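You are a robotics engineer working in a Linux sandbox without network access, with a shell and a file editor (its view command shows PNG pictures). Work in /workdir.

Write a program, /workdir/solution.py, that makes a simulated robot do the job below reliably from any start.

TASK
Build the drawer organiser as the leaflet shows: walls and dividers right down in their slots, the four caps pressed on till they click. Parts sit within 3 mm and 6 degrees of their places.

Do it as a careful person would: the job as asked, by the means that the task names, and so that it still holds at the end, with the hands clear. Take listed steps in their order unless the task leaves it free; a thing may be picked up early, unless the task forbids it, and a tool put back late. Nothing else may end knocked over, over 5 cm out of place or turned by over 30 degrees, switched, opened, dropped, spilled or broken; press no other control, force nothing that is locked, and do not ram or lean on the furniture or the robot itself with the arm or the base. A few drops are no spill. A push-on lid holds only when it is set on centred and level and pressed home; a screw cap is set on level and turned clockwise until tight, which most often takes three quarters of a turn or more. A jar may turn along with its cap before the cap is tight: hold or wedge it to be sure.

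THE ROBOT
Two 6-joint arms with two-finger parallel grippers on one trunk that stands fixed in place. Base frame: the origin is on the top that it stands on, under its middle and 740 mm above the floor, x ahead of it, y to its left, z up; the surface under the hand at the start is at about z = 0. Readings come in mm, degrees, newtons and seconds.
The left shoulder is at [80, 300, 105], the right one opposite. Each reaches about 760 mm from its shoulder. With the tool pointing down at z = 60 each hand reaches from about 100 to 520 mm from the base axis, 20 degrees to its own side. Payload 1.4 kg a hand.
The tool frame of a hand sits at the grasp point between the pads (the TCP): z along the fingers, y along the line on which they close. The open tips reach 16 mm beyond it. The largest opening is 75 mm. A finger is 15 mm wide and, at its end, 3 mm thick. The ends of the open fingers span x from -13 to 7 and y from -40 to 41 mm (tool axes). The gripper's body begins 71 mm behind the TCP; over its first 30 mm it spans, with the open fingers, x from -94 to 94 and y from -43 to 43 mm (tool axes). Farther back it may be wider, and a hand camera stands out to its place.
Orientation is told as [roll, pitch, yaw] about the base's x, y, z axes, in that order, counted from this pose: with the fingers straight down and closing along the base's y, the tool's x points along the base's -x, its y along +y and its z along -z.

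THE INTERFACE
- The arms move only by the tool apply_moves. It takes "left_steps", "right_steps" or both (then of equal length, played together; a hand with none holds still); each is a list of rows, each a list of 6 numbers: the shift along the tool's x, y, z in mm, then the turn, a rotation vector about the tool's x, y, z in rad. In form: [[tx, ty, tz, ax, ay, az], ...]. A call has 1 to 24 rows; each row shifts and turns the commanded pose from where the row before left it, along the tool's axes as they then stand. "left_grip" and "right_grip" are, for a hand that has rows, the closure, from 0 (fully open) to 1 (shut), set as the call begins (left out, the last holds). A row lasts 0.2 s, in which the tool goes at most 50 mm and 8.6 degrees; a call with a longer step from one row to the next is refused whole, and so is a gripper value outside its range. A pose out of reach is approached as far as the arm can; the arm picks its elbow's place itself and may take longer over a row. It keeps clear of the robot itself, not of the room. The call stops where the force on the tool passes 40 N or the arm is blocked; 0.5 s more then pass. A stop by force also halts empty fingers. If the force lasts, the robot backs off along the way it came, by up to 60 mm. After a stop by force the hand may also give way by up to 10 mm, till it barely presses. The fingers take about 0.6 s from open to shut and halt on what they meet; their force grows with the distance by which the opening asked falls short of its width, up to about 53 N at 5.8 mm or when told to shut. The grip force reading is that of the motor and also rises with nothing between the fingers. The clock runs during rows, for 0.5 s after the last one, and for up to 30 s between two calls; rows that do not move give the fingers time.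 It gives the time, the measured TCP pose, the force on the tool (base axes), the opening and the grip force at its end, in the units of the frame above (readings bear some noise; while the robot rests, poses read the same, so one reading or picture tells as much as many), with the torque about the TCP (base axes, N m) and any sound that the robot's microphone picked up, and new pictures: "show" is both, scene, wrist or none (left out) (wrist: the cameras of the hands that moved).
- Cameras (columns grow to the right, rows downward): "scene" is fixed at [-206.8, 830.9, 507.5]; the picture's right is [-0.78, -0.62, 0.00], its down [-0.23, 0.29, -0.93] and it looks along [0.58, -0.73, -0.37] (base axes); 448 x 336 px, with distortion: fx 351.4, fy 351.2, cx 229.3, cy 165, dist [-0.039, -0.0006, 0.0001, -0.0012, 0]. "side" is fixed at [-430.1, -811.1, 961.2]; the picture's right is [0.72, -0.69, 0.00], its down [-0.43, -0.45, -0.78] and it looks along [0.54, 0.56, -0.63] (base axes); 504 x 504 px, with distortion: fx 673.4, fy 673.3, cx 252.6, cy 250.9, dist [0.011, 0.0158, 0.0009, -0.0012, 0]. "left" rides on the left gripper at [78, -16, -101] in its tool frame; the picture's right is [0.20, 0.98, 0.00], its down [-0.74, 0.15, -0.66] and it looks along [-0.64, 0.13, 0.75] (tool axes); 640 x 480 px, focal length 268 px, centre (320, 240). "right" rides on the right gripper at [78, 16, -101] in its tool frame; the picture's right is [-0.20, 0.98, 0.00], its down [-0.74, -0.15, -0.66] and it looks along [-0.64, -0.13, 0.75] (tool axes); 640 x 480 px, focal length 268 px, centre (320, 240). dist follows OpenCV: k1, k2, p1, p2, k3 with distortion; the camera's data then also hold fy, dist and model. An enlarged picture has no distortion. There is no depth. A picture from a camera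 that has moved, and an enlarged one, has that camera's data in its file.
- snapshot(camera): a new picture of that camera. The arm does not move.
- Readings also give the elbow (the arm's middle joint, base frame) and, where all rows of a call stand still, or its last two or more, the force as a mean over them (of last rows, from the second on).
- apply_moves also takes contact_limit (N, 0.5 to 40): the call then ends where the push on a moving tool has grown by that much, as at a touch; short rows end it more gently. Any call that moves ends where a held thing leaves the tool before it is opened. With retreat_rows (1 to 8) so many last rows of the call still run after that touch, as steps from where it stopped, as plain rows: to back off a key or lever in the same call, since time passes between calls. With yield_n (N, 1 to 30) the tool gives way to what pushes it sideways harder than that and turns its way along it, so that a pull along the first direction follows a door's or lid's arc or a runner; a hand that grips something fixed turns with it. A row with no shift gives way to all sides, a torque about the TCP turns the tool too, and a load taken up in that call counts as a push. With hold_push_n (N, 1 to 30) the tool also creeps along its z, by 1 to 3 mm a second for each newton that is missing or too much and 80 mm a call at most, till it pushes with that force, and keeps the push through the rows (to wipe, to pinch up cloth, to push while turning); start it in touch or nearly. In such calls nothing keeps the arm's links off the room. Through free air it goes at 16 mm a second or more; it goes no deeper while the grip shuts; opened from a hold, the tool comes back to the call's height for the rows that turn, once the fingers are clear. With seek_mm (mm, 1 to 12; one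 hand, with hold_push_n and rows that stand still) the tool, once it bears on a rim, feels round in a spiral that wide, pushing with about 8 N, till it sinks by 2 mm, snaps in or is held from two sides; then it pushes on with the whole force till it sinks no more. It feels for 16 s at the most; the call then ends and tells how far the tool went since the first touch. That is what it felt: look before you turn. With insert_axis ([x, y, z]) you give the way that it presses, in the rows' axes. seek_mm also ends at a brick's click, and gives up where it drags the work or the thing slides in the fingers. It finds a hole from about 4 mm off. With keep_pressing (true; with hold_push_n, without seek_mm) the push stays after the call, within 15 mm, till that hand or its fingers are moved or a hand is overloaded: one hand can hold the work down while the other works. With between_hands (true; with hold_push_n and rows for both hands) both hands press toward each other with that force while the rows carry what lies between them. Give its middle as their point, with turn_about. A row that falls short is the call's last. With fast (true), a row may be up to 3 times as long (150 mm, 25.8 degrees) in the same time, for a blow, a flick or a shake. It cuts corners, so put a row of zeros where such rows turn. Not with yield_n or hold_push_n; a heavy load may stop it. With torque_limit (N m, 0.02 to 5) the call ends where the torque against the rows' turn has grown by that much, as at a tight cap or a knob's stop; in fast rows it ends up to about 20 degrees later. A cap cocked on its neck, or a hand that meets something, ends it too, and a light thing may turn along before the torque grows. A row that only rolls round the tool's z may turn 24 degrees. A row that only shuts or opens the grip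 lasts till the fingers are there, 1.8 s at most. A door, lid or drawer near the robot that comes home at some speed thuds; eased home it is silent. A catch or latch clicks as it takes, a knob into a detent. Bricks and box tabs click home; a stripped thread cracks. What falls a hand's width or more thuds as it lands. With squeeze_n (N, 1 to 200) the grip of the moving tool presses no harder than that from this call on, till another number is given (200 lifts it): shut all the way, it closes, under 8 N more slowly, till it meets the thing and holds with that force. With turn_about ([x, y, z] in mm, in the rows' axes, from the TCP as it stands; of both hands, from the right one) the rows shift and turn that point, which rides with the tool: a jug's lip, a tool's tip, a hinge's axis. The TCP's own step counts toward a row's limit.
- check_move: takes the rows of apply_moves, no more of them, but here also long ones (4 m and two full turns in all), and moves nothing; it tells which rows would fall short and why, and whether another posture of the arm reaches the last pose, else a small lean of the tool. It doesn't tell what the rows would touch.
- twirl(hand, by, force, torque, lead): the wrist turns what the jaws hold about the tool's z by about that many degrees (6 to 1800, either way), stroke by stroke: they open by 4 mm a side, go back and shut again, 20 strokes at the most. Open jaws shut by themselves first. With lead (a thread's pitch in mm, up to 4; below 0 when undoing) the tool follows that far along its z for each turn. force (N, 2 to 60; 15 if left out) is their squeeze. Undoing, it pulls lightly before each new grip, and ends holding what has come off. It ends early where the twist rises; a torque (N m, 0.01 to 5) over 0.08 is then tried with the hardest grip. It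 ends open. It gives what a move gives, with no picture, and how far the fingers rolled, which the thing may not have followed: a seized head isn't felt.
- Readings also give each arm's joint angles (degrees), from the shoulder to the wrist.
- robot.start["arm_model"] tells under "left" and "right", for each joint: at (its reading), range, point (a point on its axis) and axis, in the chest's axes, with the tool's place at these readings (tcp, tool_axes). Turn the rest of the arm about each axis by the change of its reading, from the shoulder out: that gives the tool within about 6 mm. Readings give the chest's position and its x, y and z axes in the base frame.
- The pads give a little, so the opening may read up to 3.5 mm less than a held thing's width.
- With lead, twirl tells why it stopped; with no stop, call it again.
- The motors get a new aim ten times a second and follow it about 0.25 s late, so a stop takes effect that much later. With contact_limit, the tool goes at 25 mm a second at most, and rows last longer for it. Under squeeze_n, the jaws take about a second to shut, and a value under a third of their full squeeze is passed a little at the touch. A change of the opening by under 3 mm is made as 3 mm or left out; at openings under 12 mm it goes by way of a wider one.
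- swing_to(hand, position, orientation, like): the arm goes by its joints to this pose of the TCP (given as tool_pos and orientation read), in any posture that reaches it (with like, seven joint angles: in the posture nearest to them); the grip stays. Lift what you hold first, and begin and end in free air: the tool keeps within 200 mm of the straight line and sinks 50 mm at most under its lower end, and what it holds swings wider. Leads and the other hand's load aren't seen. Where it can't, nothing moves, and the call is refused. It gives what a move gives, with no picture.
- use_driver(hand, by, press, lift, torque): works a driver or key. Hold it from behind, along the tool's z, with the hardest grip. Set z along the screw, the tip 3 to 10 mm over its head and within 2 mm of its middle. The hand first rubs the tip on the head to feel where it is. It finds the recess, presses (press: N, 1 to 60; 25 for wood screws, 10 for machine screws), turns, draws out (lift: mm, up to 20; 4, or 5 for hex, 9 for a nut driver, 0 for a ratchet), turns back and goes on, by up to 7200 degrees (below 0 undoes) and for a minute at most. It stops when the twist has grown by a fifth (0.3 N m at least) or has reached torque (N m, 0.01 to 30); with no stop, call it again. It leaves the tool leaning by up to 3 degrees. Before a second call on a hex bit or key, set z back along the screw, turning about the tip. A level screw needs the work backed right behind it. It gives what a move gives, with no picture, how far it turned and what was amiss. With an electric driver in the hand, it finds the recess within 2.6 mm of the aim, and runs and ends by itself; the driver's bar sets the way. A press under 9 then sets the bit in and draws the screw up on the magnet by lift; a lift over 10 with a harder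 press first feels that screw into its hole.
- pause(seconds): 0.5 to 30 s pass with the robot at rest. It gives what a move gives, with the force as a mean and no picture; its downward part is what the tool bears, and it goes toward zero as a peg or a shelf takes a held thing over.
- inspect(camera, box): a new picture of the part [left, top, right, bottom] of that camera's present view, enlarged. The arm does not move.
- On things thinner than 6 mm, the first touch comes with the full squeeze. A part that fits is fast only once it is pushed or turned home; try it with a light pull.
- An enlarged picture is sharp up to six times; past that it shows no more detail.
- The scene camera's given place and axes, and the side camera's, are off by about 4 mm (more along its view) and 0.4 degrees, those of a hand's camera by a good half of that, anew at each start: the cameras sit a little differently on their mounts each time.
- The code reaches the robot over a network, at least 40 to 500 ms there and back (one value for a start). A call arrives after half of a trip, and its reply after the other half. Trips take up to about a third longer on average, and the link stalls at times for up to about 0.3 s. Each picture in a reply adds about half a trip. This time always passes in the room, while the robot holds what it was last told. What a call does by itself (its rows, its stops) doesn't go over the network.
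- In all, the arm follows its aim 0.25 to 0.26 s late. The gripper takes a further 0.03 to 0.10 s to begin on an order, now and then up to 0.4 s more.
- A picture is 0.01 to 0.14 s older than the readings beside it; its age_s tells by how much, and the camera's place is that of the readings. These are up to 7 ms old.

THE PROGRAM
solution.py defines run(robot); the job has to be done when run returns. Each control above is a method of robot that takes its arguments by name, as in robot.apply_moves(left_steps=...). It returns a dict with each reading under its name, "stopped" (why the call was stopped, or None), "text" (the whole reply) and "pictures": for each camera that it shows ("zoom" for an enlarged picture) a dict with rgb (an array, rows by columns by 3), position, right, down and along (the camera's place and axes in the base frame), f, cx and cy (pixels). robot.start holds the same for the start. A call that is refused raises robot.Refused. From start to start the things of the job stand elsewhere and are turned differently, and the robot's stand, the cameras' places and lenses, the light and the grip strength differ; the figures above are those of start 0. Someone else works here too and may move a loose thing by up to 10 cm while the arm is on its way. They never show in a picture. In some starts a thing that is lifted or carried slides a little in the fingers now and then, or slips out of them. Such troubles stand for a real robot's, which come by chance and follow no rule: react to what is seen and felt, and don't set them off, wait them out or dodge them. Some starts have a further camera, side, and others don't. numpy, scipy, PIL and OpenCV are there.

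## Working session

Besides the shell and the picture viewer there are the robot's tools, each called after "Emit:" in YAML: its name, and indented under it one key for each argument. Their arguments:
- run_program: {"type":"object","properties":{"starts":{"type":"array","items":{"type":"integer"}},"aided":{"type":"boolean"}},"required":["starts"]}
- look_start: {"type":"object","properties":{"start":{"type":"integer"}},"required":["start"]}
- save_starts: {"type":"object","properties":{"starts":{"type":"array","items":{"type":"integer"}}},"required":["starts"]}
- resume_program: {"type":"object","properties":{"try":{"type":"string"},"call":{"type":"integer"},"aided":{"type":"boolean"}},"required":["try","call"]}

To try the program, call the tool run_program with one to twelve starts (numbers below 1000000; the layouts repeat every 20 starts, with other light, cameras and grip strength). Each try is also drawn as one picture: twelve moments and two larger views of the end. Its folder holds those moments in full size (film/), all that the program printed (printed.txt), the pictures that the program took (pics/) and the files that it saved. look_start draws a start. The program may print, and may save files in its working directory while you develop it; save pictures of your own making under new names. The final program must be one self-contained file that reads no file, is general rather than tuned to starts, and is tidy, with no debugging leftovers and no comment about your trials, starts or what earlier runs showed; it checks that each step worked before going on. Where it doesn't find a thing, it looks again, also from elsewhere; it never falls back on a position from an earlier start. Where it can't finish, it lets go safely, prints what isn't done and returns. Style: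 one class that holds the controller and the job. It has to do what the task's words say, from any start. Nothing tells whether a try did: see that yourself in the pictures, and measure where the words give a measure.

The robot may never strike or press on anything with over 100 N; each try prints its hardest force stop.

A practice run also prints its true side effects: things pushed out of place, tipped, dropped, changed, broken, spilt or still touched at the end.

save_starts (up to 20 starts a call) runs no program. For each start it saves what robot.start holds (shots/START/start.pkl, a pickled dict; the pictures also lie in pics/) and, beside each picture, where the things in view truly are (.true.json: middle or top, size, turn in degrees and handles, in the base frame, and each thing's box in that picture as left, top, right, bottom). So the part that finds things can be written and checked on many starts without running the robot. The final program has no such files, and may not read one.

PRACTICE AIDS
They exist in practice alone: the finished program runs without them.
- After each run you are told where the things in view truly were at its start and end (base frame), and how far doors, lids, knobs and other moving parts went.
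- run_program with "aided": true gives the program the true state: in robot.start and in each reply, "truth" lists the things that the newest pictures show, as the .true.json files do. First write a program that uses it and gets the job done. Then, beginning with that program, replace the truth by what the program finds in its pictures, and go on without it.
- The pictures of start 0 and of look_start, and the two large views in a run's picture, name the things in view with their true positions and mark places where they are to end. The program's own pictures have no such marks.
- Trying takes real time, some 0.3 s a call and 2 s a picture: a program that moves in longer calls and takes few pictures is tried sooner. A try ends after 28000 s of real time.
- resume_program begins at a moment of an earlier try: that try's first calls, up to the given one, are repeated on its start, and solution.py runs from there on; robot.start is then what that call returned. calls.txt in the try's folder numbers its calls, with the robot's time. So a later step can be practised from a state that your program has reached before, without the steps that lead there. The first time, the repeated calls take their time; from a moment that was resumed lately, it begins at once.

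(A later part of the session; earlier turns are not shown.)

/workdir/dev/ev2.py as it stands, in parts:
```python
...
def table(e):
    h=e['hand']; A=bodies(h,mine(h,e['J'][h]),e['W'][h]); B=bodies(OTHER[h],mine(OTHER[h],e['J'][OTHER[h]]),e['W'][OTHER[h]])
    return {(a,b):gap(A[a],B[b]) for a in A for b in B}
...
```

View /workdir/dev/mont_a.png

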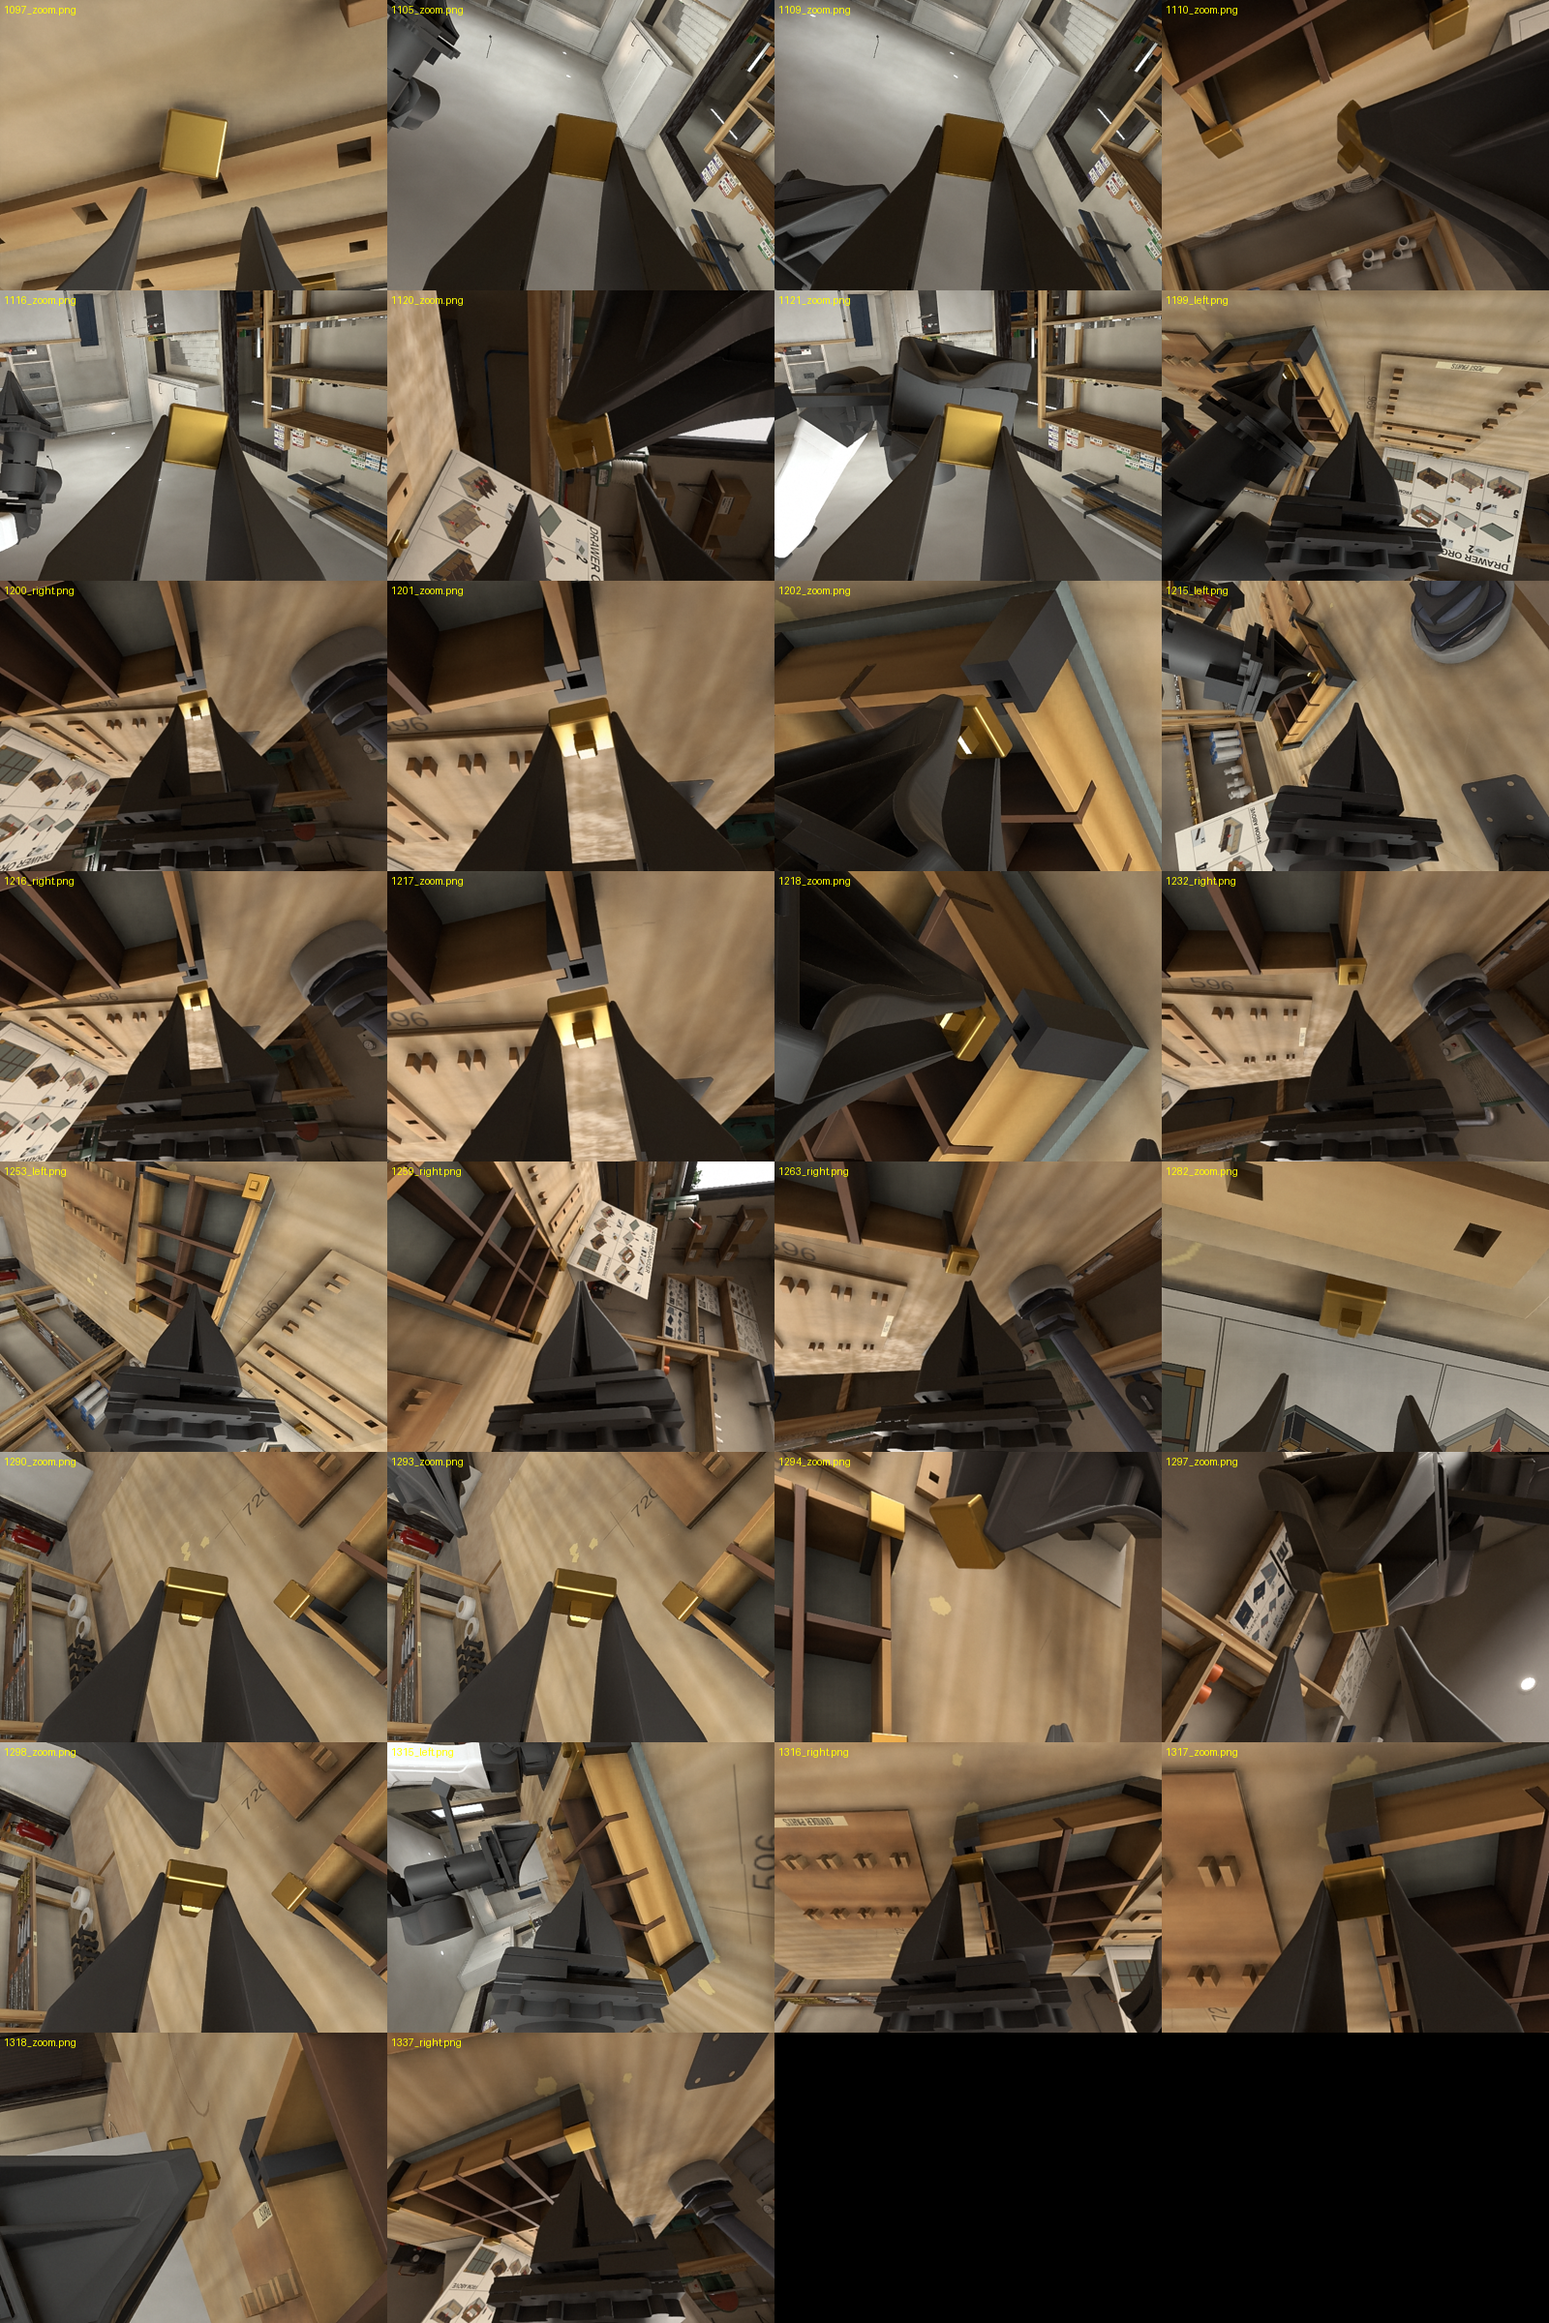

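View /workdir/dev/mont.png

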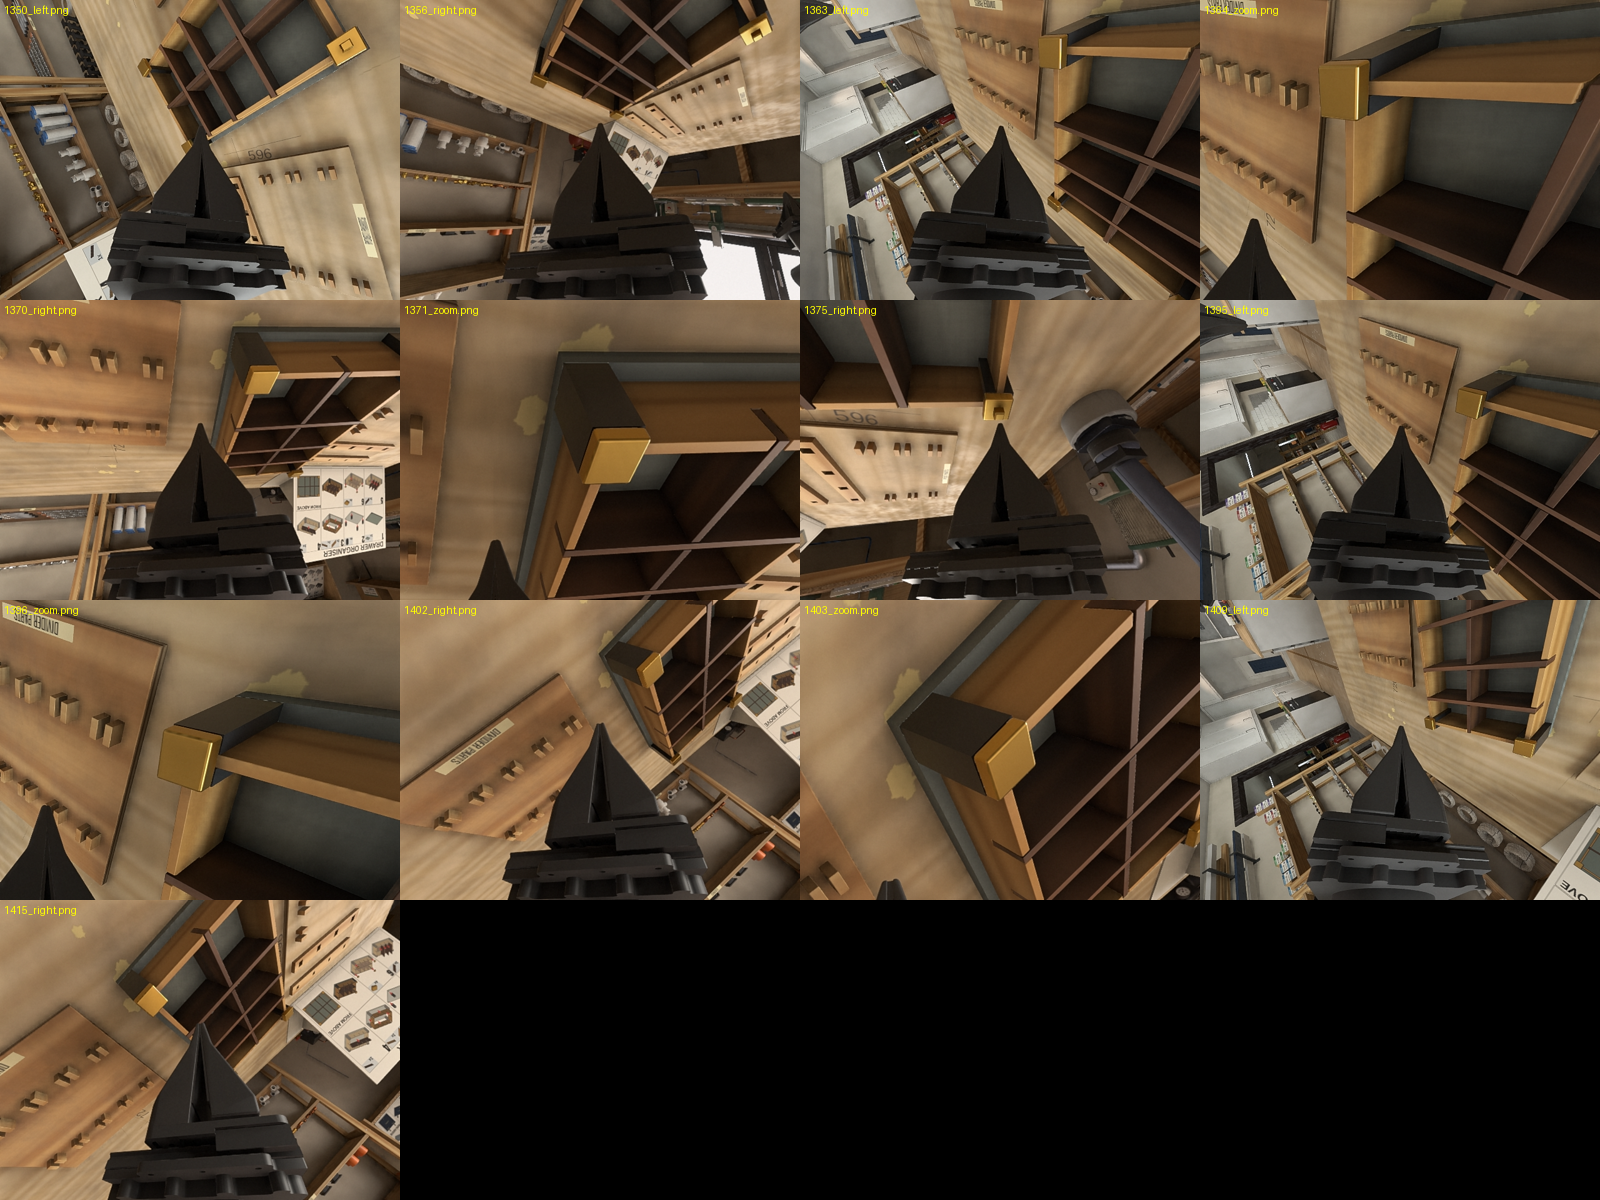

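```bash
cd /workdir/dev
wc -l src/*; grep -n "^    def \|^def " src/*.py | sed 's/^src\///; s/\.py//' | awk -F: '{printf "%s:%s:%s | ", substr($1,1,1), $2, $3}' | sed 's/    def //g; s/def //g; s/self, //g; s/(self)//g' | fold -w 4000
```

```text
   159 src/a_geometry.py
   194 src/b_shapes.py
   243 src/c_vision.py
   234 src/c_z_find.py
   193 src/d_grasps.py
   163 src/e_state.py
   199 src/f_motion.py
   337 src/g_look.py
   143 src/h_plan.py
    69 src/i_insert.py
   545 src/j_job.py
  2479 total
a:25:pose(rotation=np.eye(3), position=(0, 0, 0)) | a:32:shift(x=0, y=0, z=0) | a:36:turn(axis, degrees) | a:45:inverse(T) | a:50:carry(T, points) | a:54:twist(step, centre=np.zeros(3)) | a:61:untwist(T, centre=np.zeros(3)) | a:66:screws(frame, centre) | a:73:angle_between(A, B) | a:78:norm(vectors) | a:107:links(hand, joints) | a:118:solve_joints(hand, tool) | a:136:unfolded(hand, tools) | a:142:jacobian(frames, centre) | a:148:weight_levers(hand, joints) | a:156:tool_reading(reply, hand) | b:5:square(half_x, half_y, z, x=0, y=0) | b:9:loft(*loops) | b:15:make_shape(edges, boxes, spacing, solids=None, normals=None, ridges=0) | b:36:bottom_shape() | b:43:post_shape() | b:56:cap_shape(ridges, r=1.4, tip=3.1, taper=1.5) | b:69:panel_shape(length, foot, top_notches=(), low_notches=()) | b:71:notch(x, z, way) | b:75:half(end, notches) | b:90:joined(pieces) | b:98:block_shape(*boxes) | b:104:rack_shape(half_width, front, back, rows, holders, strips=()) | b:112:middle_of(shape, T) | b:116:corners_of(box) | b:120:blocked(origins, targets, boxes) | b:130:in_sight(shape, index, eyes) | b:139:sphere_points(count) | b:148:sight_table(shape) | c:10:make_view(picture, camera, hand, opening, tint=None) | c:32:mask_out(view, spheres, limit) | c:41:of_held(view) | c:45:project(view, points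) | c:51:on_level(view, pixels, z) | c:58:pixel_index(view, columns, rows) | c:64:look_up(view, layer, points) | c:69:edge_distances(view) | c:87:support(views, shape, poses, slack) | c:109:climb(score, poses, middle, spread, slack, keep=12, brood=60, rounds=6) | c:125:visible_edges(view, shape, T, others=()) | c:137:edge_offsets(view, pixels, normals, reach) | c:154:refine(views, shape, T, spread, others=(), reaches=(6, 4, 3, 2, 2)) | c:188:locate(views, shape, T, spread, others=()) | c:200:doubts(x, y, z, roll, pitch, yaw, frame=EYE) | c:205:chroma(view) | c:211:table_colours(view) | c:217:goldness(view) | c:223:showing(view, kind) | c:234:cover(views, layers, points, poses) | c:240:soften(view, mask, blur) | c:9:on_table(count, random) | c:14:in_batches(score, poses, *arguments) | c:18:panel_colour(view) | c:24:find_rack(views, rack, load, room, random) | c:47:find_leaflet(views, random) | c:49:paper(view) | c:57:score(poses, _=0) | c:68:own_colour(view, kind) | c:78:find_spots(views, kind, room) | c:106:likeness(views, kind, room) | c:114:score(poses, slack) | c:122:mean_pose(poses, middle) | c:127:decide(views, kind, poses, ways, others) | c:137:ways_round(shape, yaws) | c:143:find_small(views, kind, centre, others, random) | c:164:find_panel(views, kind, guesses, others, random) | c:179:colour(poses) | c:184:score(poses, slack) | c:205:peg_evidence(view, T) | c:220:fit_each(views, shape, T, others) | c:230:judge(views, kind, T, others) | d:15:hand_spheres(hand, opening) | d:21:dots(shape) | d:26:make_room(pieces) | d:34:clearance(room, poses, spheres, table=True, enough=40) | d:52:gaps_at(room, points) | d:57:hidden(room, eyes, targets) | d:65:sphere_gaps(fixed, poses, spheres) | d:76:behind_spheres(spheres, eyes, targets) | d:84:widths(kind, grasps) | d:89:grasp_family(kind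, frames, spots, tilts, wanted) | d:104:make_grasps(kind) | d:122:way_out(tools) | d:128:squared(hold, shape) | d:135:passing_costs(kind, giver, holds, grasps) | d:149:shortlist(costs) | d:155:apart(shape, A, B) | e:3:make_part(kind, T, state="loose") | e:13:__init__(robot) | e:37:joint_errors(hand, joints) | e:43:foot(hand) | e:47:frames(hand, joints=None) | e:52:tool(hand, joints=None) | e:55:mount(hand) | e:58:joints_for(hand, tool) | e:63:bottom | e:67:note_joints(hand, joints) | e:78:unsettle(distance, degrees) | e:82:sensitivity(hand) | e:94:calibrate(views) | e:129:in_hands | e:133:spot_bottom(view) | e:156:place_bottom(hand, T) | f:5:send(hand, commands=(), still=0, opening=None, **options) | f:28:take_readings(reply) | f:35:send_joints(hand, joints, **options) | f:38:allowed(hand, joints) | f:48:line(hand, goal, pace=15, **options) | f:59:miss(hand, goal, points) | f:63:set
tle(hand, goal, points, sideways=.5, upright=1.5, tries=5) | f:78:room(*without, bottom=True, built=False) | f:85:bulk(hand, opening) | f:93:body(hand, bare=False) | f:102:ways(hand, goal) | f:123:route(hand, goal, opening) | f:155:travel(hand, goal, opening=None) | f:184:rest(hand) | f:189:press(hand, stages, point, **options) | g:5:camera(hand) | g:8:view(hand, points=None) | g:29:outlooks(hand, spots, slants, distances) | g:54:go_to_see(hand, target, others=(), hurry=1, distance=160) | g:64:witness(hand) | g:77:near(point, distance) | g:81:look_at(target, radius, earlier=(), count=3) | g:90:blockers(part=None) | g:96:follow_bottom(hand, just_seen=False) | g:112:over_bottom(point) | g:118:get_bearings | g:146:look_round(jitter=0) | g:151:find_racks(views) | g:170:in_rack(part) | g:176:follow_racks(views) | g:197:examine(part, T, quick=False) | g:221:find_lost(kind, views) | g:256:all_of(kind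, *states) | g:259:whereabouts(part) | g:265:survey | g:277:sight(hand, part) | g:295:check_hold(hand, witnessed) | g:325:check_seat(part, views) | h:5:leeway(hand, tools) | h:15:dread(hand, tools) | h:20:effort(hand, kind, poses, grasps, room, rise, care=1.0) | h:42:seat_effort(hand, kind, place, grasps, room, care=1.0) | h:47:resting_poses(kind, room, count=70) | h:57:plan(part, place, care=1.0) | h:111:plan_handover(kind, giver, holds, costs, remain, room) | h:135:in_the_air(hand, tools, room, cost=0) | i:5:feet(hand, place) | i:11:enter(hand, place, height, aside) | i:39:lower(hand, place, goal) | i:58:insert(hand, place, attempt) | j:5:holding(hand) | j:15:free_opening(hand, tools, width, most, room) | j:20:grip(hand, part, grasp) | j:53:retreat(hand, part, hold, ways) | j:69:let_go(hand, part, hold) | j:88:pick_up(hand, part, grasp) | j:97:bring(hand, T, spare=0) | j:104:set_down(hand, T) | j:123:lay_down(hand) | j:140:hand_over(giver, T, grasp) | j:155:take_aim(hand, careful) | j:164:put(hand, place) | j:191:note_placed(part, place) | j:201:hover_over(top, way=np.zeros(3), room=None) | j:229:push_home(part, spot, forces) | j:250:press_cap(cap) | j:253:free_ways(shape, T, room, longest) | j:263:slide(shape, T, way, room) | j:288:grip_costs(part, poses, room) | j:294:nudge(part) | j:306:draw_bottom | j:334:open_places(kinds) | j:338:next_step | j:341:hardship(kind, place, bottom=True) | j:347:choose_direction | j:357:in_the_way | j:368:move_aside(part) | j:381:make_sure(part) | j:389:look_again(kind) | j:405:choose(kinds, parts) | j:420:advance(kinds) | j:461:view_assembly(part=None) | j:479:review | j:505:build | j:524:stand_back | j:532:run | j:544:run(robot) | 
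```

```bash
cd /workdir/dev; sed -n 118,234p src/c_z_find.py; sed -n 195,337p src/g_look.py
```

```text
                * np.maximum(cover(views, layers, body, poses) - .3, .01))
    return score


def mean_pose(poses, middle):
    centre = carry(poses[0], middle[None])[0]
    return twist(untwist(poses @ inverse(poses[0]), centre).mean(0), centre) @ poses[0]


def decide(views, kind, poses, ways, others):
    """The best fit from these poses. Its margin tells how much more speaks for it than for the
    part lying there any of these other ways round."""
    best = max((judge(views, kind, T, others) for T in poses), key=lambda fit: fit.evidence)
    fits = sorted([best] + [judge(views, kind, best.pose @ way, others) for way in ways],
                  key=lambda fit: -fit.evidence)
    fits[0].margin = fits[0].evidence - fits[1].evidence
    return fits[0]


def ways_round(shape, yaws):
    body = shape.solids[0].mean(0)
    return np.array([shift(*body) @ turn("x", over) @ turn("z", yaw) @ shift(*-body)
                     for over, yaw in product((0, 180), yaws)])


def find_small(views, kind, centre, others, random):
    """The fit of a post or cap that lies anyhow near centre."""
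    shape, count = SHAPES[kind], 5000
    faces = np.array([EYE, turn("x", 90), turn("x", 90), turn("x", 180)])[random.integers(4, size=count)]
    turns = np.vstack([turn("z", random.uniform(0, 360, count)) @ faces
                       @ turn("z", 90 * random.integers(4, size=count)),
                       pose(Rotation.random(count, random_state=random).as_matrix())])
    middles = centre + random.normal(size=(2 * count, 3)) * (10 if kind == "post" else 4)
    poses = pose(position=middles) @ turns @ shift(*-shape.middle)
    score, ways = likeness(views, kind, make_room(others)), ways_round(shape, (0, 90, 180, 270))
    poses, _ = climb(score, poses, shape.middle, doubts(4, 4, 4, 12, 12, 12), 5, 60, 40, 3)
    poses, _ = climb(score, poses, shape.middle, doubts(2, 2, 2, 6, 6, 6), 2.5, 12, 60, 4)
    poses, _ = climb(score, (poses[:4, None] @ ways).reshape(-1, 4, 4), shape.middle,
                     doubts(2, 2, 2, 3, 3, 3), 2, 32, 40, 5)
    fit = decide(views, kind, poses[:3], ways[1:] if kind == "post" else ways[4:5], others)
    fit.colour = score(fit.pose[None], 1e3)[0] + .3
    if kind == "cap":
        fit.pose = fit_each(views, shape, fit.pose, others).pose
    return fit


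def find_panel(views, kind, guesses, others, random):
    """The fit of a panel that lies anyhow, most likely at or below one of the guessed poses."""
    shape, room, count = SHAPES[kind], make_room(others), 80000
    layers = []
    for view in views:
        layer = np.float32(panel_colour(view))
        for solid, T in ((solid, T) for other, T in others for solid in other.solids):
            corners = carry(T, corners_of(solid))
            pixels, depths = project(view, corners)
            if corners[:, 2].max() > 50 and depths.min() > 30:
                cv2.fillPoly(layer, [cv2.convexHull(np.int32(pixels))], .55)
        layers.append(soften(view, layer, view.focal / 100))
    low, high = shape.solids[0]
    face = np.array(list(product(np.linspace(low[0] + 8, high[0] - 8, 8), [0], (7, 27.5, 48))))

    def colour(poses):
        gap = clearance(room, poses, np.c_[face, np.full(len(face), 2)], False, 1)
        sunk = np.maximum(-2 - carry(poses, face)[..., 2].min(1), 0)
        return np.maximum(cover(views, layers, face, poses) - .2, .01) / (1 + sunk / 5) / (1.3 - .3 * gap)

    def score(poses, slack):
        return support(views, shape, poses, slack) * colour(poses) ** .5

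    middles = np.c_[random.uniform(*TABLE, (count, 2)), 3 + random.exponential(18, count)]
    middles[::2, :2] = middle_of(shape, guesses[0])[:2] + random.normal(size=(count // 2, 2)) * 60
    rolls = random.choice([-90, 90], count) + random.normal(size=count) * random.choice([4, 15, 60], count)
    poses = (pose(position=middles) @ turn("z", random.uniform(0, 360, count))
             @ turn("y", random.normal(size=count) * random.choice([2, 10], count))
             @ turn("x", rolls) @ shift(*-shape.middle))
    poses = poses[np.argsort(-in_batches(colour, poses))[:3000]]
    nearby = [T @ twist(random.normal(size=(400, 6)) @ doubts(15, 4, 8, 5, 3, 2).T) for T in guesses]
    poses, _ = climb(score, np.vstack([poses, guesses, *nearby]), shape.middle,
                     doubts(9, 9, 6, 5, 5, 4), 7, 40, 50, 4)
    ways = ways_round(shape, (0, 180) if len(ALIKE[kind]) == 1 else (0,))
    poses, _ = climb(score, (poses[:8, None] @ ways).reshape(-1, 4, 4), shape.middle,
                     doubts(4, 4, 3, 2, 2, 1.5), 3, 16, 60, 6)
    fit = decide(views, kind, poses[:3], ways[1:], others)
    fit.colour = colour(fit.pose[None])[0] + .3
    return fit


def peg_evidence(view, T):
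    """How much it speaks for a cap's pose that its near face looks smooth, or shows the peg."""
    eye = carry(inverse(T), view.pose[None, :3, 3])[0]
    facing = (eye[2] - 4.5) / norm(eye)
    face = np.array(list(product(np.arange(-6, 6.1), np.arange(-6, 6.1), [9 * (facing > 0)])))
    points, shown = carry(T, face), showing(view, "cap")
    gold = look_up(view, shown.image[..., 0] * view.free, points) > 108
    if abs(facing) < .45 or gold.mean() < .97:
        return 0
    pixels = np.float32(project(view, points)[0]).reshape(13, 13, 2)
    patch = np.log(cv2.remap(view.image[..., 1], pixels, None, cv2.INTER_LINEAR) + 8)
    rough = np.std(patch - cv2.GaussianBlur(patch, (0, 0), 2.5))
    return 20 * np.clip(np.log(rough / .04 + 1e-3), -1, 1) * -np.sign(facing)


def fit_each(views, shape, T, others):
    """Fits the pose to all views, and then to each, since they may disagree a little."""
    T = refine(views, shape, T, doubts(1.5, 1.5, 1.5, 2, 2, 2), others, (8, 5, 3)).pose
    fits = [refine([view], shape, T, doubts(1, 1, 1, .5, .5, .5), others, (6, 4, 2, 2)) for view in views]
    hits, count = sum(fit.quality * fit.count for fit in fits), sum(fit.count for fit in fits)
    poses = np.array([fit.pose for fit in fits if fit.count * len(fits) >= count / 4])
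    return Record(pose=mean_pose(poses, shape.middle), each=fits, quality=hits / max(count, 1),
                  count=count, evidence=hits - .3 * count)


def judge(views, kind, T, others):
    fit = fit_each([showing(view, kind) for view in views], OUTLINES[kind], T, others)
    if kind == "cap":
        fit.evidence += sum(peg_evidence(view, each.pose) for view, each in zip(views, fit.each))
    return fit
            else: say("rack still", float(still.quality), still.count)

    def examine(self, part, T, quick=False):
        """The best fit of a part near the pose T, from up to three rounds of views, or None."""
        kind, shape, earlier, best = part.kind, part.shape, [], None
        for _ in range(3):
            views = self.look_at(middle_of(shape, T), shape.radius + 20, earlier)
            if not views:
                break
            if part.failures:
                self.follow_racks(views)
            others = self.blockers(part)
            fit = (find_small(views, kind, middle_of(shape, T), others, self.random) if kind in SMALL
                   else find_panel(views, kind, [T], others, self.random))
            fit.sure = fit.quality > (.68 if kind in SMALL else .55) and fit.margin > 20
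            say("examine", kind, middle_of(shape, fit.pose), "q", float(fit.quality), "mg", float(fit.margin), "col", float(fit.colour), "tilt", float(np.degrees(np.arccos(fit.pose[2, 2]))))
            shot(self, views, [(shape, fit.pose)], "examine", T, others)
            if fit.colour < .5:
                break
            if best is None or (fit.sure, fit.quality) > (best.sure, best.quality):
                best, T = fit, fit.pose
            if fit.sure or quick:
                break
            earlier = views
        return best if best and best.quality > (.3 if kind == "cap" else .45) else None

    def find_lost(self, kind, views):
        """Finds the lost parts of this kind in views of the whole table."""
        shape, lost, doubtful = SHAPES[kind], self.all_of(kind, "lost"), []

        def claimed(T, gap):
            known = self.all_of(kind, "loose", "placed")
            room = make_room([(shape, self.whereabouts(part)) for part in known])
            return gaps_at(room, middle_of(shape, T[None]))[0] < gap

        def add(fit):
            if lost and not claimed(fit.pose, 2):
                part = lost.pop(0)
                part.state, part.pose, part.sure = "loose", fit.pose, fit.sure

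        for part in lost:
            part.sought = True
        if kind in SMALL:
            guesses = [shift(*spot - shape.middle) for spot in find_spots(views, kind, self.room())]
        else:
            seats = [self.bottom() @ place @ shift(z=z)
                     for _, place in self.open_places([kind]) for z in (0, 30)]
            fit = find_panel(views, kind, [lost[0].pose, *seats], self.blockers(), self.random)
            say("panel", kind, middle_of(shape, fit.pose), float(fit.quality), float(fit.colour))
            shot(self, views, [(shape, fit.pose)], "panel", lost[0].pose, self.blockers())
            guesses = [fit.pose]
        for T in guesses:
            if lost and not claimed(T, 9 if kind in SMALL else 0):
                fit = self.examine(lost[0], T, kind == "cap")
                if fit and (fit.sure or kind == "cap" and fit.colour > .7):
                    add(fit)
                elif fit:
                    doubtful.append(fit)
        for fit in sorted(doubtful, key=lambda fit: -fit.quality):
            add(fit)

    def all_of(self, kind, *states):
        return [part for part in self.parts if part.kind == kind and part.state in states]

    def whereabouts(self, part):
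        for hand, arm in self.arms.items():
            if arm.part is part:
                return self.tool(hand) @ part.hold
        return self.bottom() @ part.place if part.state == "placed" else part.pose

    def survey(self):
        """Finds the racks, the leaflet, the posts and the caps."""
        for jitter in (0, 6, 10):
            views = self.look_round(jitter)
            if self.find_racks(views):
                break
        else:
            raise RuntimeError("the racks were not found")
        for kind in SMALL:
            self.parts += [make_part(kind, self.bottom(), "lost") for _ in PLACES[kind]]
            self.find_lost(kind, views)

    def sight(self, hand, part):
        """Corrects a part's pose from the hand that is about to grip it; returns whether it shows."""
        shape, T = part.shape, self.whereabouts(part)
        views, others = [self.view(hand, carry(T, shape.points))], self.blockers(part)
        if part.state == "held":
            views.append(of_held(self.view(OTHER[hand], carry(T, shape.points))))
            spread = doubts(1.5, 1.5, 1.5, 1, 1, 1)
        elif part.kind in SMALL:
            spread = doubts(1.5, 1.5, .7, 1.5, 1.5, 2)
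        else:
            spread = doubts(2, 2, .4, .7, .2, .5, T)
        fit = locate(views, shape, T, spread, others)
        say("sight", part.kind, hand, "q", float(fit.quality), fit.count, deg(untwist(fit.pose @ inverse(T), carry(T, shape.middle[None])[0])))
        shot(self, views, [(shape, fit.pose)], "sight", T, others)
        seen = fit.quality > .5 and fit.count > 15
        part.pose = fit.pose if seen else T
        return seen

    def check_hold(self, hand, witnessed):
        """Corrects the held part's pose in the hand, allowing for it having slid between the pads;
        returns whether that pose is sure."""
        part, hands = self.arms[hand].part, [hand, OTHER[hand]][:1 + witnessed]
        views = [self.view(each, carry(self.whereabouts(part), part.shape.points)) for each in hands]
        if witnessed and self.over_bottom(self.whereabouts(part)[:3, 3]):
            self.calibrate(views[1:])
        views[0] = of_held(views[0])
        views[0].pose, tool, others = self.camera(hand), self.tool(hand), self.blockers()
        T, small = tool @ part.hold, part.kind in SMALL
        if witnessed:
            spread = doubts(1, .7, 1, .6, 2 if small else .5, .6, tool)
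        else:
            spread = doubts(.6, .6, .5, .6, 2 if small else .4, .6, tool) / (1 + 2 * part.checked)
        fit = firm = refine(views, part.shape, T, spread, others, (10, 8, 6, 4, 3, 2, 2))
        for scale in (1, 3.5):
            spread = doubts(4 * scale, .4, 4 * scale, .3, 6 * scale, .3, tool)
            slid = locate(views, part.shape, fit.pose, spread, others)
            if (slid.quality > fit.quality + (.03 if witnessed else .08)
                    and apart(part.shape, slid.pose, fit.pose) > 1
                    and gaps_at(make_room([(part.shape, slid.pose)]), carry(tool, PAD)).min() < 2):
                fit = slid
            if fit.quality > .6:
                break
        say("hold", len(views), float(firm.quality), float(slid.quality), fit.count, "mv", float(apart(part.shape, slid.pose, firm.pose)), "SLID" * int(fit is not firm), deg(untwist(inverse(tool) @ fit.pose @ inverse(part.hold), part.hold[:3, 3])))
        shot(self, views, [(part.shape, fit.pose)], "hold", T, others)
        if fit.quality > .45:
            part.hold, part.checked = inverse(tool) @ fit.pose, True
        return fit.quality > .45 and (witnessed or fit is firm)

    def check_seat(self, part, views):
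        """The fit of a placed part, which may stand too high in its slot."""
        seat = self.bottom() @ part.place
        others = [(SHAPES["bottom"], self.bottom())] + [
            (other.shape, self.whereabouts(other)) for other in self.parts
            if other is not part and other.state != "lost"]
        pitch = 3 if part.kind in SMALL else .4
        firm = refine(views, part.shape, seat, doubts(.7, .7, 1, 1, pitch, .4, seat), others, (4, 3, 2, 2))
        high = locate(views, part.shape, shift(z=4) @ seat, doubts(1, 1, 6, 1, pitch + 2, .5, seat), others)
        fit = high if high.quality > firm.quality + .12 else firm
        fit.heights = (carry(inverse(seat) @ fit.pose, FEET[part.kind]) - FEET[part.kind])[:, 2]
        say("seat", part.kind, float(firm.quality), float(high.quality), fit.count, fit.heights)
        return fit
```

```bash
cd /workdir/dev; sed -n 1,228p src/j_job.py; sed -n 378,504p src/j_job.py
```

```text
    # -----------------------------------------------------------------------------------------
    # Gripping and letting go

    def holding(self, hand):
        """Whether the hand still has its part; one that it has lost is marked so."""
        arm, part = self.arms[hand], self.arms[hand].part
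        if part and abs(arm.opening + .9 - widths(part.kind, inverse(part.hold))) > 2.5:
            say("LOST", part.kind, float(arm.opening), middle_of(part.shape, self.whereabouts(part)))
            part.pose, part.state, part.sought = self.whereabouts(part), "lost", False
            arm.part, self.shaken = None, True
            self.line(hand, shift(z=STAND_OFF) @ self.tool(hand), pace=7)
        return arm.part is not None

    def free_opening(self, hand, tools, width, most, room):
        """The opening, up to most over this width, that leaves the fingers space on both sides."""
        return width + max(range(11, most + 1, 3), key=lambda spare: spare / 100 + min(
            spare / 2, clearance(room, tools, hand_spheres(hand, width + spare), False).min()))

    def grip(self, hand, part, grasp):
        """Closes the hand on a loose part, or on one in the other hand; returns whether it has it."""
        arm, width, loose = self.arms[hand], widths(part.kind, grasp), part.state == "loose"
        expected = self.whereabouts(part)
        goal = expected @ grasp
        way = way_out(goal) if loose else -goal[:3, 2]
        back = pose(position=np.outer((0, 10, 22, STAND_OFF), way)) @ goal
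        opening = self.free_opening(hand, back, width, 20 if loose else 11, self.room(part))
        if not self.travel(hand, self.joints_for(hand, back[-1]), opening):
            return False
        if not loose and not self.holding(OTHER[hand]):
            return False
        if not self.sight(hand, part) and not part.failures:
            part.sure = False
            return False
        if apart(part.shape, part.pose, expected) > 7:
            return False
        goal, tip = part.pose @ grasp, np.array([[0, 0, 12]])
        if self.line(hand, shift(*way * 16) @ goal, pace=10):
            self.settle(hand, shift(*way * 16) @ goal, tip, 2, 3)
            if self.line(hand, goal, pace=6):
                self.settle(hand, goal, tip, 1, .8)
                say("grip miss", self.miss(hand, goal, tip))
                self.send(hand, still=6, opening=0)
        say("width", float(arm.opening))
        hold = inverse(self.tool(hand)) @ part.pose
        if abs(arm.opening + .9 - width) > 1:
            self.let_go(hand, part, hold)
            part.sure = False
            return False
        arm.part, part.state, part.hold, part.checked = part, "held", squared(hold, part.shape), False
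        return True

    def retreat(self, hand, part, hold, ways):
        """Tool poses along the first of these ways that the arm can follow freely, up to where
        the fingers can shut clear of the part."""
        tool, room, options = self.tool(hand), self.room(part), []
        own = make_room([(part.shape, tool @ hold)])
        ajar = hand_spheres(hand, widths(part.kind, inverse(hold)) + 11)
        for way in ways:
            steps = pose(position=np.outer(np.arange(0, 100, 6), way)) @ tool
            steps = steps[:7 + clearance(own, steps[6:], hand_spheres(hand, 0), False, 10).argmax()]
            ease = min(3, self.leeway(hand, steps).min() - 2, clearance(room, steps[2:], ajar).min(),
                       clearance(own, steps[2:], ajar).min())
            options.append((ease - len(options) / 10, steps))
        ranked = [steps for _, steps in sorted(options, key=lambda option: -option[0])]
        return next((steps for steps in ranked[:3] if self.allowed(hand, self.joints_for(hand, steps))),
                    ranked[0])

    def let_go(self, hand, part, hold):
        """Takes the strain off the joints, opens and draws back until the part is left behind.
        Unless the other hand has it, the fingers then shut to feel that it hasn't come along."""
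        arm, passed = self.arms[hand], self.arms[OTHER[hand]].part is part
        self.send_joints(hand, [arm.joints])
        arm.part, tool = None, self.tool(hand)
        fan = tool @ turn("y", (0, 25, -25, 50, -50, 70, -70)) @ inverse(tool)
        steps = self.retreat(hand, part, hold, [-tool[:3, 2]] if passed else fan[:, :3, :3] @ way_out(tool))
        opening = self.free_opening(hand, steps, widths(part.kind, inverse(hold)),
                                    11 if passed else 32, self.room(part))
        self.send(hand, still=3, opening=opening)
        for further in (0, 2, 4):
            self.line(hand, shift(*further * (steps[1] - steps[0])[:3, 3]) @ steps[-1], pace=7, still=1)
            if passed or self.send(hand, still=4, opening=0) and arm.opening < 3:
                return
            say("CAME ALONG", float(arm.opening))
            self.shaken = True
            self.send(hand, still=4, opening=opening)

    def pick_up(self, hand, part, grasp):
        if not self.grip(hand, part, grasp):
            return False
        points, rise = carry(part.pose, part.shape.points), STAND_OFF
        if self.over_bottom(points.mean(0)) and part.kind != "post":
            rise = max(rise, CLUTTER - points[:, 2].min())
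        self.line(hand, shift(z=rise) @ self.tool(hand), pace=7, still=1)
        return True

    def bring(self, hand, T, spare=0):
        """Carries the held part to this pose, or up to spare higher; returns whether it got there."""
        goal = T @ inverse(self.arms[hand].part.hold)
        goal = shift(z=spare * (self.leeway(hand, shift(z=spare) @ goal) > 3)) @ goal
        arrived = self.travel(hand, self.joints_for(hand, goal))
        return self.holding(hand) and arrived

    def set_down(self, hand, T):
        """Stands the held part free, to be gripped anew."""
        part = self.arms[hand].part
        if not (self.bring(hand, shift(z=20) @ T, 10) and self.check_hold(hand, self.witness(hand))):
            return False
        goal, feet = T @ inverse(part.hold), carry(part.hold, FEET[part.kind])
        if clearance(self.room(), goal[None], hand_spheres(hand, 36))[0] < 0:
            return False
        if not self.line(hand, shift(z=4) @ goal, pace=6):
            return False
        self.settle(hand, shift(z=3) @ goal, np.vstack([feet, feet + 60 * part.hold[:3, 2]]), 1.5, 1.5)
        self.press(hand, [(shift(z=-3) @ goal, 0, 5)], feet.mean(0))
        if not self.holding(hand):
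            return False
        part.pose = shift(*self.miss(hand, goal, feet).mean(0) * [1, 1, 0]) @ T
        part.state, part.sure = "loose", True
        self.let_go(hand, part, part.hold)
        return True

    def lay_down(self, hand):
        """Lays the held part on a free spot of the table, however it then comes to rest."""
        part, draw, spheres = self.arms[hand].part, self.random.uniform, self.bulk(hand, 50)
        tools = (shift(draw(200, 500, 6000), draw(-400, 400, 6000)) @ turn("z", draw(-180, 180, 6000))
                 @ turn("y", draw(-60, 40, 6000)) @ turn("x", draw(-60, 60, 6000)) @ DOWN)
        tools = shift(z=1 - clearance(make_room([]), tools, spheres, enough=200)) @ tools
        tools = tools[np.minimum(self.leeway(hand, tools), self.leeway(hand, shift(z=40) @ tools)) > 6]
        cost = (middle_of(part.shape, tools @ part.hold)[:, 2]
                - clearance(self.room(built=True), tools, spheres, False, 60))
        for goal in tools[np.argsort(cost)[:8]]:
            if self.holding(hand) and self.travel(hand, self.joints_for(hand, shift(z=40) @ goal)):
                self.line(hand, goal, pace=6)
                break
        if self.holding(hand):
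            part.pose, part.state, part.sure, part.failures = self.whereabouts(part), "loose", False, 1
            self.let_go(hand, part, part.hold)

    def hand_over(self, giver, T, grasp):
        part, taker = self.arms[giver].part, OTHER[giver]
        before = part.hold
        if not self.bring(giver, T):
            return False
        if not self.check_hold(giver, False):
            self.check_hold(giver, self.witness(giver))
        if not self.holding(giver) or apart(part.shape, part.hold, before) > 3:
            return False
        if not self.grip(taker, part, grasp):
            return False
        self.let_go(giver, part, before)
        self.rest(giver)
        return True

    def take_aim(self, hand, careful):
        """Sees where the bottom and the held part are; returns whether both are sure."""
        if not careful and self.follow_bottom(hand) and self.check_hold(hand, False):
            return True
        witnessed = self.witness(hand)
        seen = witnessed and self.follow_bottom(OTHER[hand])
        seen = self.follow_bottom(hand, seen) or seen
        return bool(seen) and self.holding(hand) and self.check_hold(hand, witnessed)

    def put(self, hand, place):
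        """Puts the held part into its place and lets go; returns whether it went in."""
        part, snaps = self.arms[hand].part, self.snaps
        above = place @ shift(z=MOUTHS[part.kind][0] + 12)
        for attempt in range(3):
            expected = self.bottom() @ above @ inverse(part.hold)
            if not self.bring(hand, self.bottom() @ above, 4 if part.kind in SMALL else 12):
                return False
            if not self.take_aim(hand, attempt or part.failures or part.kind in SMALL):
                return False
            if apart(part.shape, self.bottom() @ above, expected @ part.hold) > 10:
                return False
            if self.insert(hand, place, attempt + 3 * part.failures) and self.holding(hand):
                self.let_go(hand, part, part.hold)
                self.note_placed(part, place)
                part.clicked = self.snaps > snaps
                return True
            self.shaken = True
            if not self.holding(hand):
                return False
            rise = above[2, 3] - place[2, 3] - self.feet(hand, place)[:, 2].min()
            self.send_joints(hand, [self.arms[hand].joints])
            self.line(hand, shift(z=rise) @ self.tool(hand), pace=4)
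            if not self.holding(hand):
                return False
        return False

    def note_placed(self, part, place):
        """Adds a part to the assembly or, with no place, takes it out."""
        part.state, part.place = "loose" if place is None else "placed", place
        self.assembly = joined([(SHAPES["bottom"], EYE)] + [(other.shape, other.place) for other in self.parts
                                                            if other.state == "placed"])
        self.unsettle(.5, .2)

    # -----------------------------------------------------------------------------------------
    # Working with shut fingertips

    def hover_over(self, top, way=np.zeros(3), room=None):
        """Takes a hand's shut fingertips over the point top, so that they can come down there and go
        on by way through the room. Returns the hand, its pose at top and the lowest point, or None."""
        draw = self.random.uniform
        turns = (turn("z", draw(-180, 180, 4000)) @ turn("y", draw(-60, 35, 4000))
                 @ turn("x", draw(-30, 30, 4000)) @ DOWN)
        tips = np.array([(x, y, 16) for x in (-6, 4.5) for y in (-2.5, 2.5)])
        shares = np.exp(-carry(turns, tips - tips.mean(0))[..., 2] / .6)
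        shares /= shares.sum(1, keepdims=True)
        points = shares @ tips
        vague = (shares * norm(tips - points[:, None])).sum(1)
        tools, choices = shift(*top) @ turns @ pose(position=-points), []
        for hand in SIDE:
            keep = np.all([self.leeway(hand, shift(*step) @ tools) > 6
                           for step in (way, way * 0, (0, 0, 18))], 0)
            for share in np.linspace(0, 1, 1 + int(norm(way) / 10)):
                onward = shift(*share * way + [0, 0, 5]) @ tools[keep]
                keep[keep] = clearance(room if share else self.room(), onward, hand_spheres(hand, 0)) > 2
            for index in np.flatnonzero(keep)[:250]:
                levers = jacobian(self.frames(hand, self.joints_for(hand, tools[index])), top)[2] / RAD / 1000
                give = 30 * np.abs(levers / STIFFNESS)
                choices.append((give.max() + .3 * norm(give) + .5 * vague[index], hand, index))
        for _, hand, index in sorted(choices)[:3]:
            if self.travel(hand, self.joints_for(hand, shift(z=16) @ tools[index]), 0):
                say("tip", hand, float(_), float(vague[index]))
                return hand, tools[index], points[index]
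        return None

            self.lay_down(hand)
        part.sure, part.failures = False, failures + 1

    def make_sure(self, part):
        """Examines a loose part. One that doesn't show, or is still doubtful after failed moves,
        counts as lost."""
        fit = self.examine(part, part.pose)
        found = fit and (fit.sure or part.sought or part.failures < 2)
        part.state, part.pose = ("loose", fit.pose) if found else ("lost", part.pose)
        part.sure, part.sought = True, False

    def look_again(self, kind):
        """Brings what is known of the parts of this kind up to date."""
        for part in self.all_of(kind, "loose"):
            spare = any(other.sure for other in self.all_of(kind, "loose"))
            if not part.sure and (part.failures or not spare):
                self.make_sure(part)
        lost = self.all_of(kind, "lost")
        if lost and not (all(part.sought for part in lost) and self.all_of(kind, "loose")):
            below = middle_of(SHAPES[kind], lost[0].pose) * [1, 1, 0] + [0, 0, 30]
            self.find_lost(kind, self.look_round(5) + self.look_at(below, 130, count=4))
        # A part that slipped from the fingers may have fallen into its place.
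        for part, (_, place) in product(self.all_of(kind, "loose"), self.open_places([kind])):
            gaps = apart(part.shape, self.bottom() @ place @ ALIKE[kind], part.pose)
            if gaps.min() < 4:
                self.note_placed(part, place @ ALIKE[kind][gaps.argmin()])

    def choose(self, kinds, parts):
        """The plan for the hardest open place that one of these parts can be brought to, or None."""
        places = sorted(self.open_places(kinds), key=lambda item: -self.hardship(*item))
        places.sort(key=lambda item: not (parts[0].state == "held" and item[1] is self.aim))
        best = Record(cost=np.inf)
        for care, (kind, place) in product((1, .3), places):
            for part in parts:
                if part.kind == kind and best.cost > 4.5:
                    plan = self.plan(part, place, care)
                    if plan.cost < best.cost:
                        best, best.part, self.aim = plan, part, place
            if best.cost < np.inf:
                return best
        return None

    def advance(self, kinds):
        """Makes one move towards filling a place of these kinds."""
        holder = [hand for hand in SIDE if self.holding(hand)]
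        for kind in () if holder else kinds:
            self.look_again(kind)
        strays = [] if holder else self.in_the_way()
        if strays and not strays[-1].sure:
            return self.make_sure(strays[-1])
        if len(strays) > 1 or strays and strays[0].kind not in kinds:
            return self.move_aside(strays[-1])
        loose = strays or [part for kind in kinds for part in self.all_of(kind, "loose")]
        parts = [self.arms[hand].part for hand in holder] or [part for part in loose if part.sure]
        if not parts:
            return
        plan = self.choose(kinds, parts)
        if holder and (plan is None or parts[0].failures > 3):
            say("LAY DOWN", self.robot.n)
            return self.lay_down(holder[0])
        if plan is None:
            part = min(loose, key=lambda part: (part.sure, part.failures))
            if part.sure and part.failures and self.in_rack(part):
                self.draw_bottom()
            elif part.sure and part.failures:
                self.nudge(part)
            part.sure, part.failures = False, part.failures + 1
            return
        part = plan.part
        say("PLAN", self.robot.n, part.kind, part.state, part.pose[:3, 3].round(), "->", self.aim[:2, 3], plan.hand, plan.move, float(plan.cost), clock())
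        if not holder:
            done = self.pick_up(plan.hand, part, plan.grasp)
        elif plan.move == "put":
            done = self.put(plan.hand, plan.goal)
        elif plan.move == "set down":
            done = self.set_down(plan.hand, plan.goal)
        else:
            done = self.hand_over(plan.hand, plan.goal, plan.next_grasp)
        part.failures = 0 if done else part.failures + 1
        failed(self, done)
        if part.state == "placed" and part.kind == "cap" and not part.clicked:
            self.press_cap(part)

    def view_assembly(self, part=None):
        """Two views of the whole assembly, or of one part of it."""
        views = []
        for hand in [*SIDE] * 2:
            middle, distance = self.bottom()[:3, 3] + [0, 0, 60], 280
            if part:
                middle, distance = middle_of(part.shape, self.whereabouts(part)), 150 + part.shape.radius
            if len(views) < 2 and self.go_to_see(hand, middle, views, 1, distance):
                view = self.follow_bottom(hand, bool(views))
                if view and part:
                    view = self.view(hand, middle + (part.shape.radius + 15) * COMPASS)
                if view:
                    view.seen_from = inverse(self.bottom()) @ view.pose
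                    views.append(view)
        for view in views:
            view.pose = self.bottom() @ view.seen_from
        return views

    def review(self):
        """Checks that every placed part sits right down. One that doesn't is pressed, and at last
        counts as loose again. Returns whether all was well."""
        views, well, self.shaken = self.view_assembly(), True, False
        if not views:
            raise RuntimeError("the bottom was lost from sight")
        fits = [(part, self.check_seat(part, views)) for part in self.parts if part.state == "placed"]
        for part, fit in fits:
            if fit.quality < .4 or fit.heights.max() > 2:
                fit = self.check_seat(part, self.view_assembly(part) or views)
            gone, high = fit.quality < .25 and fit.count > 20, fit.heights.max() > 2.2
            if gone or high and part.pushes > 2:
                say("UNSEATED", part.kind)
                self.note_placed(part, None)
                part.pose, part.sure, part.failures, part.pushes, part.clicked = fit.pose, False, 1, 0, False
            elif part.kind == "cap" and not part.clicked and part.pushes < 5:
                self.press_cap(part)
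            elif high:
                say("HIGH", part.kind)
                foot, top = FEET[part.kind][fit.heights.argmax()], part.shape.solids[0, 1, 2]
                self.push_home(part, np.array([.7 * foot[0], 0, top + fit.heights.max()]), (8, 15))
            else:
                continue
            well = False
        return well
```

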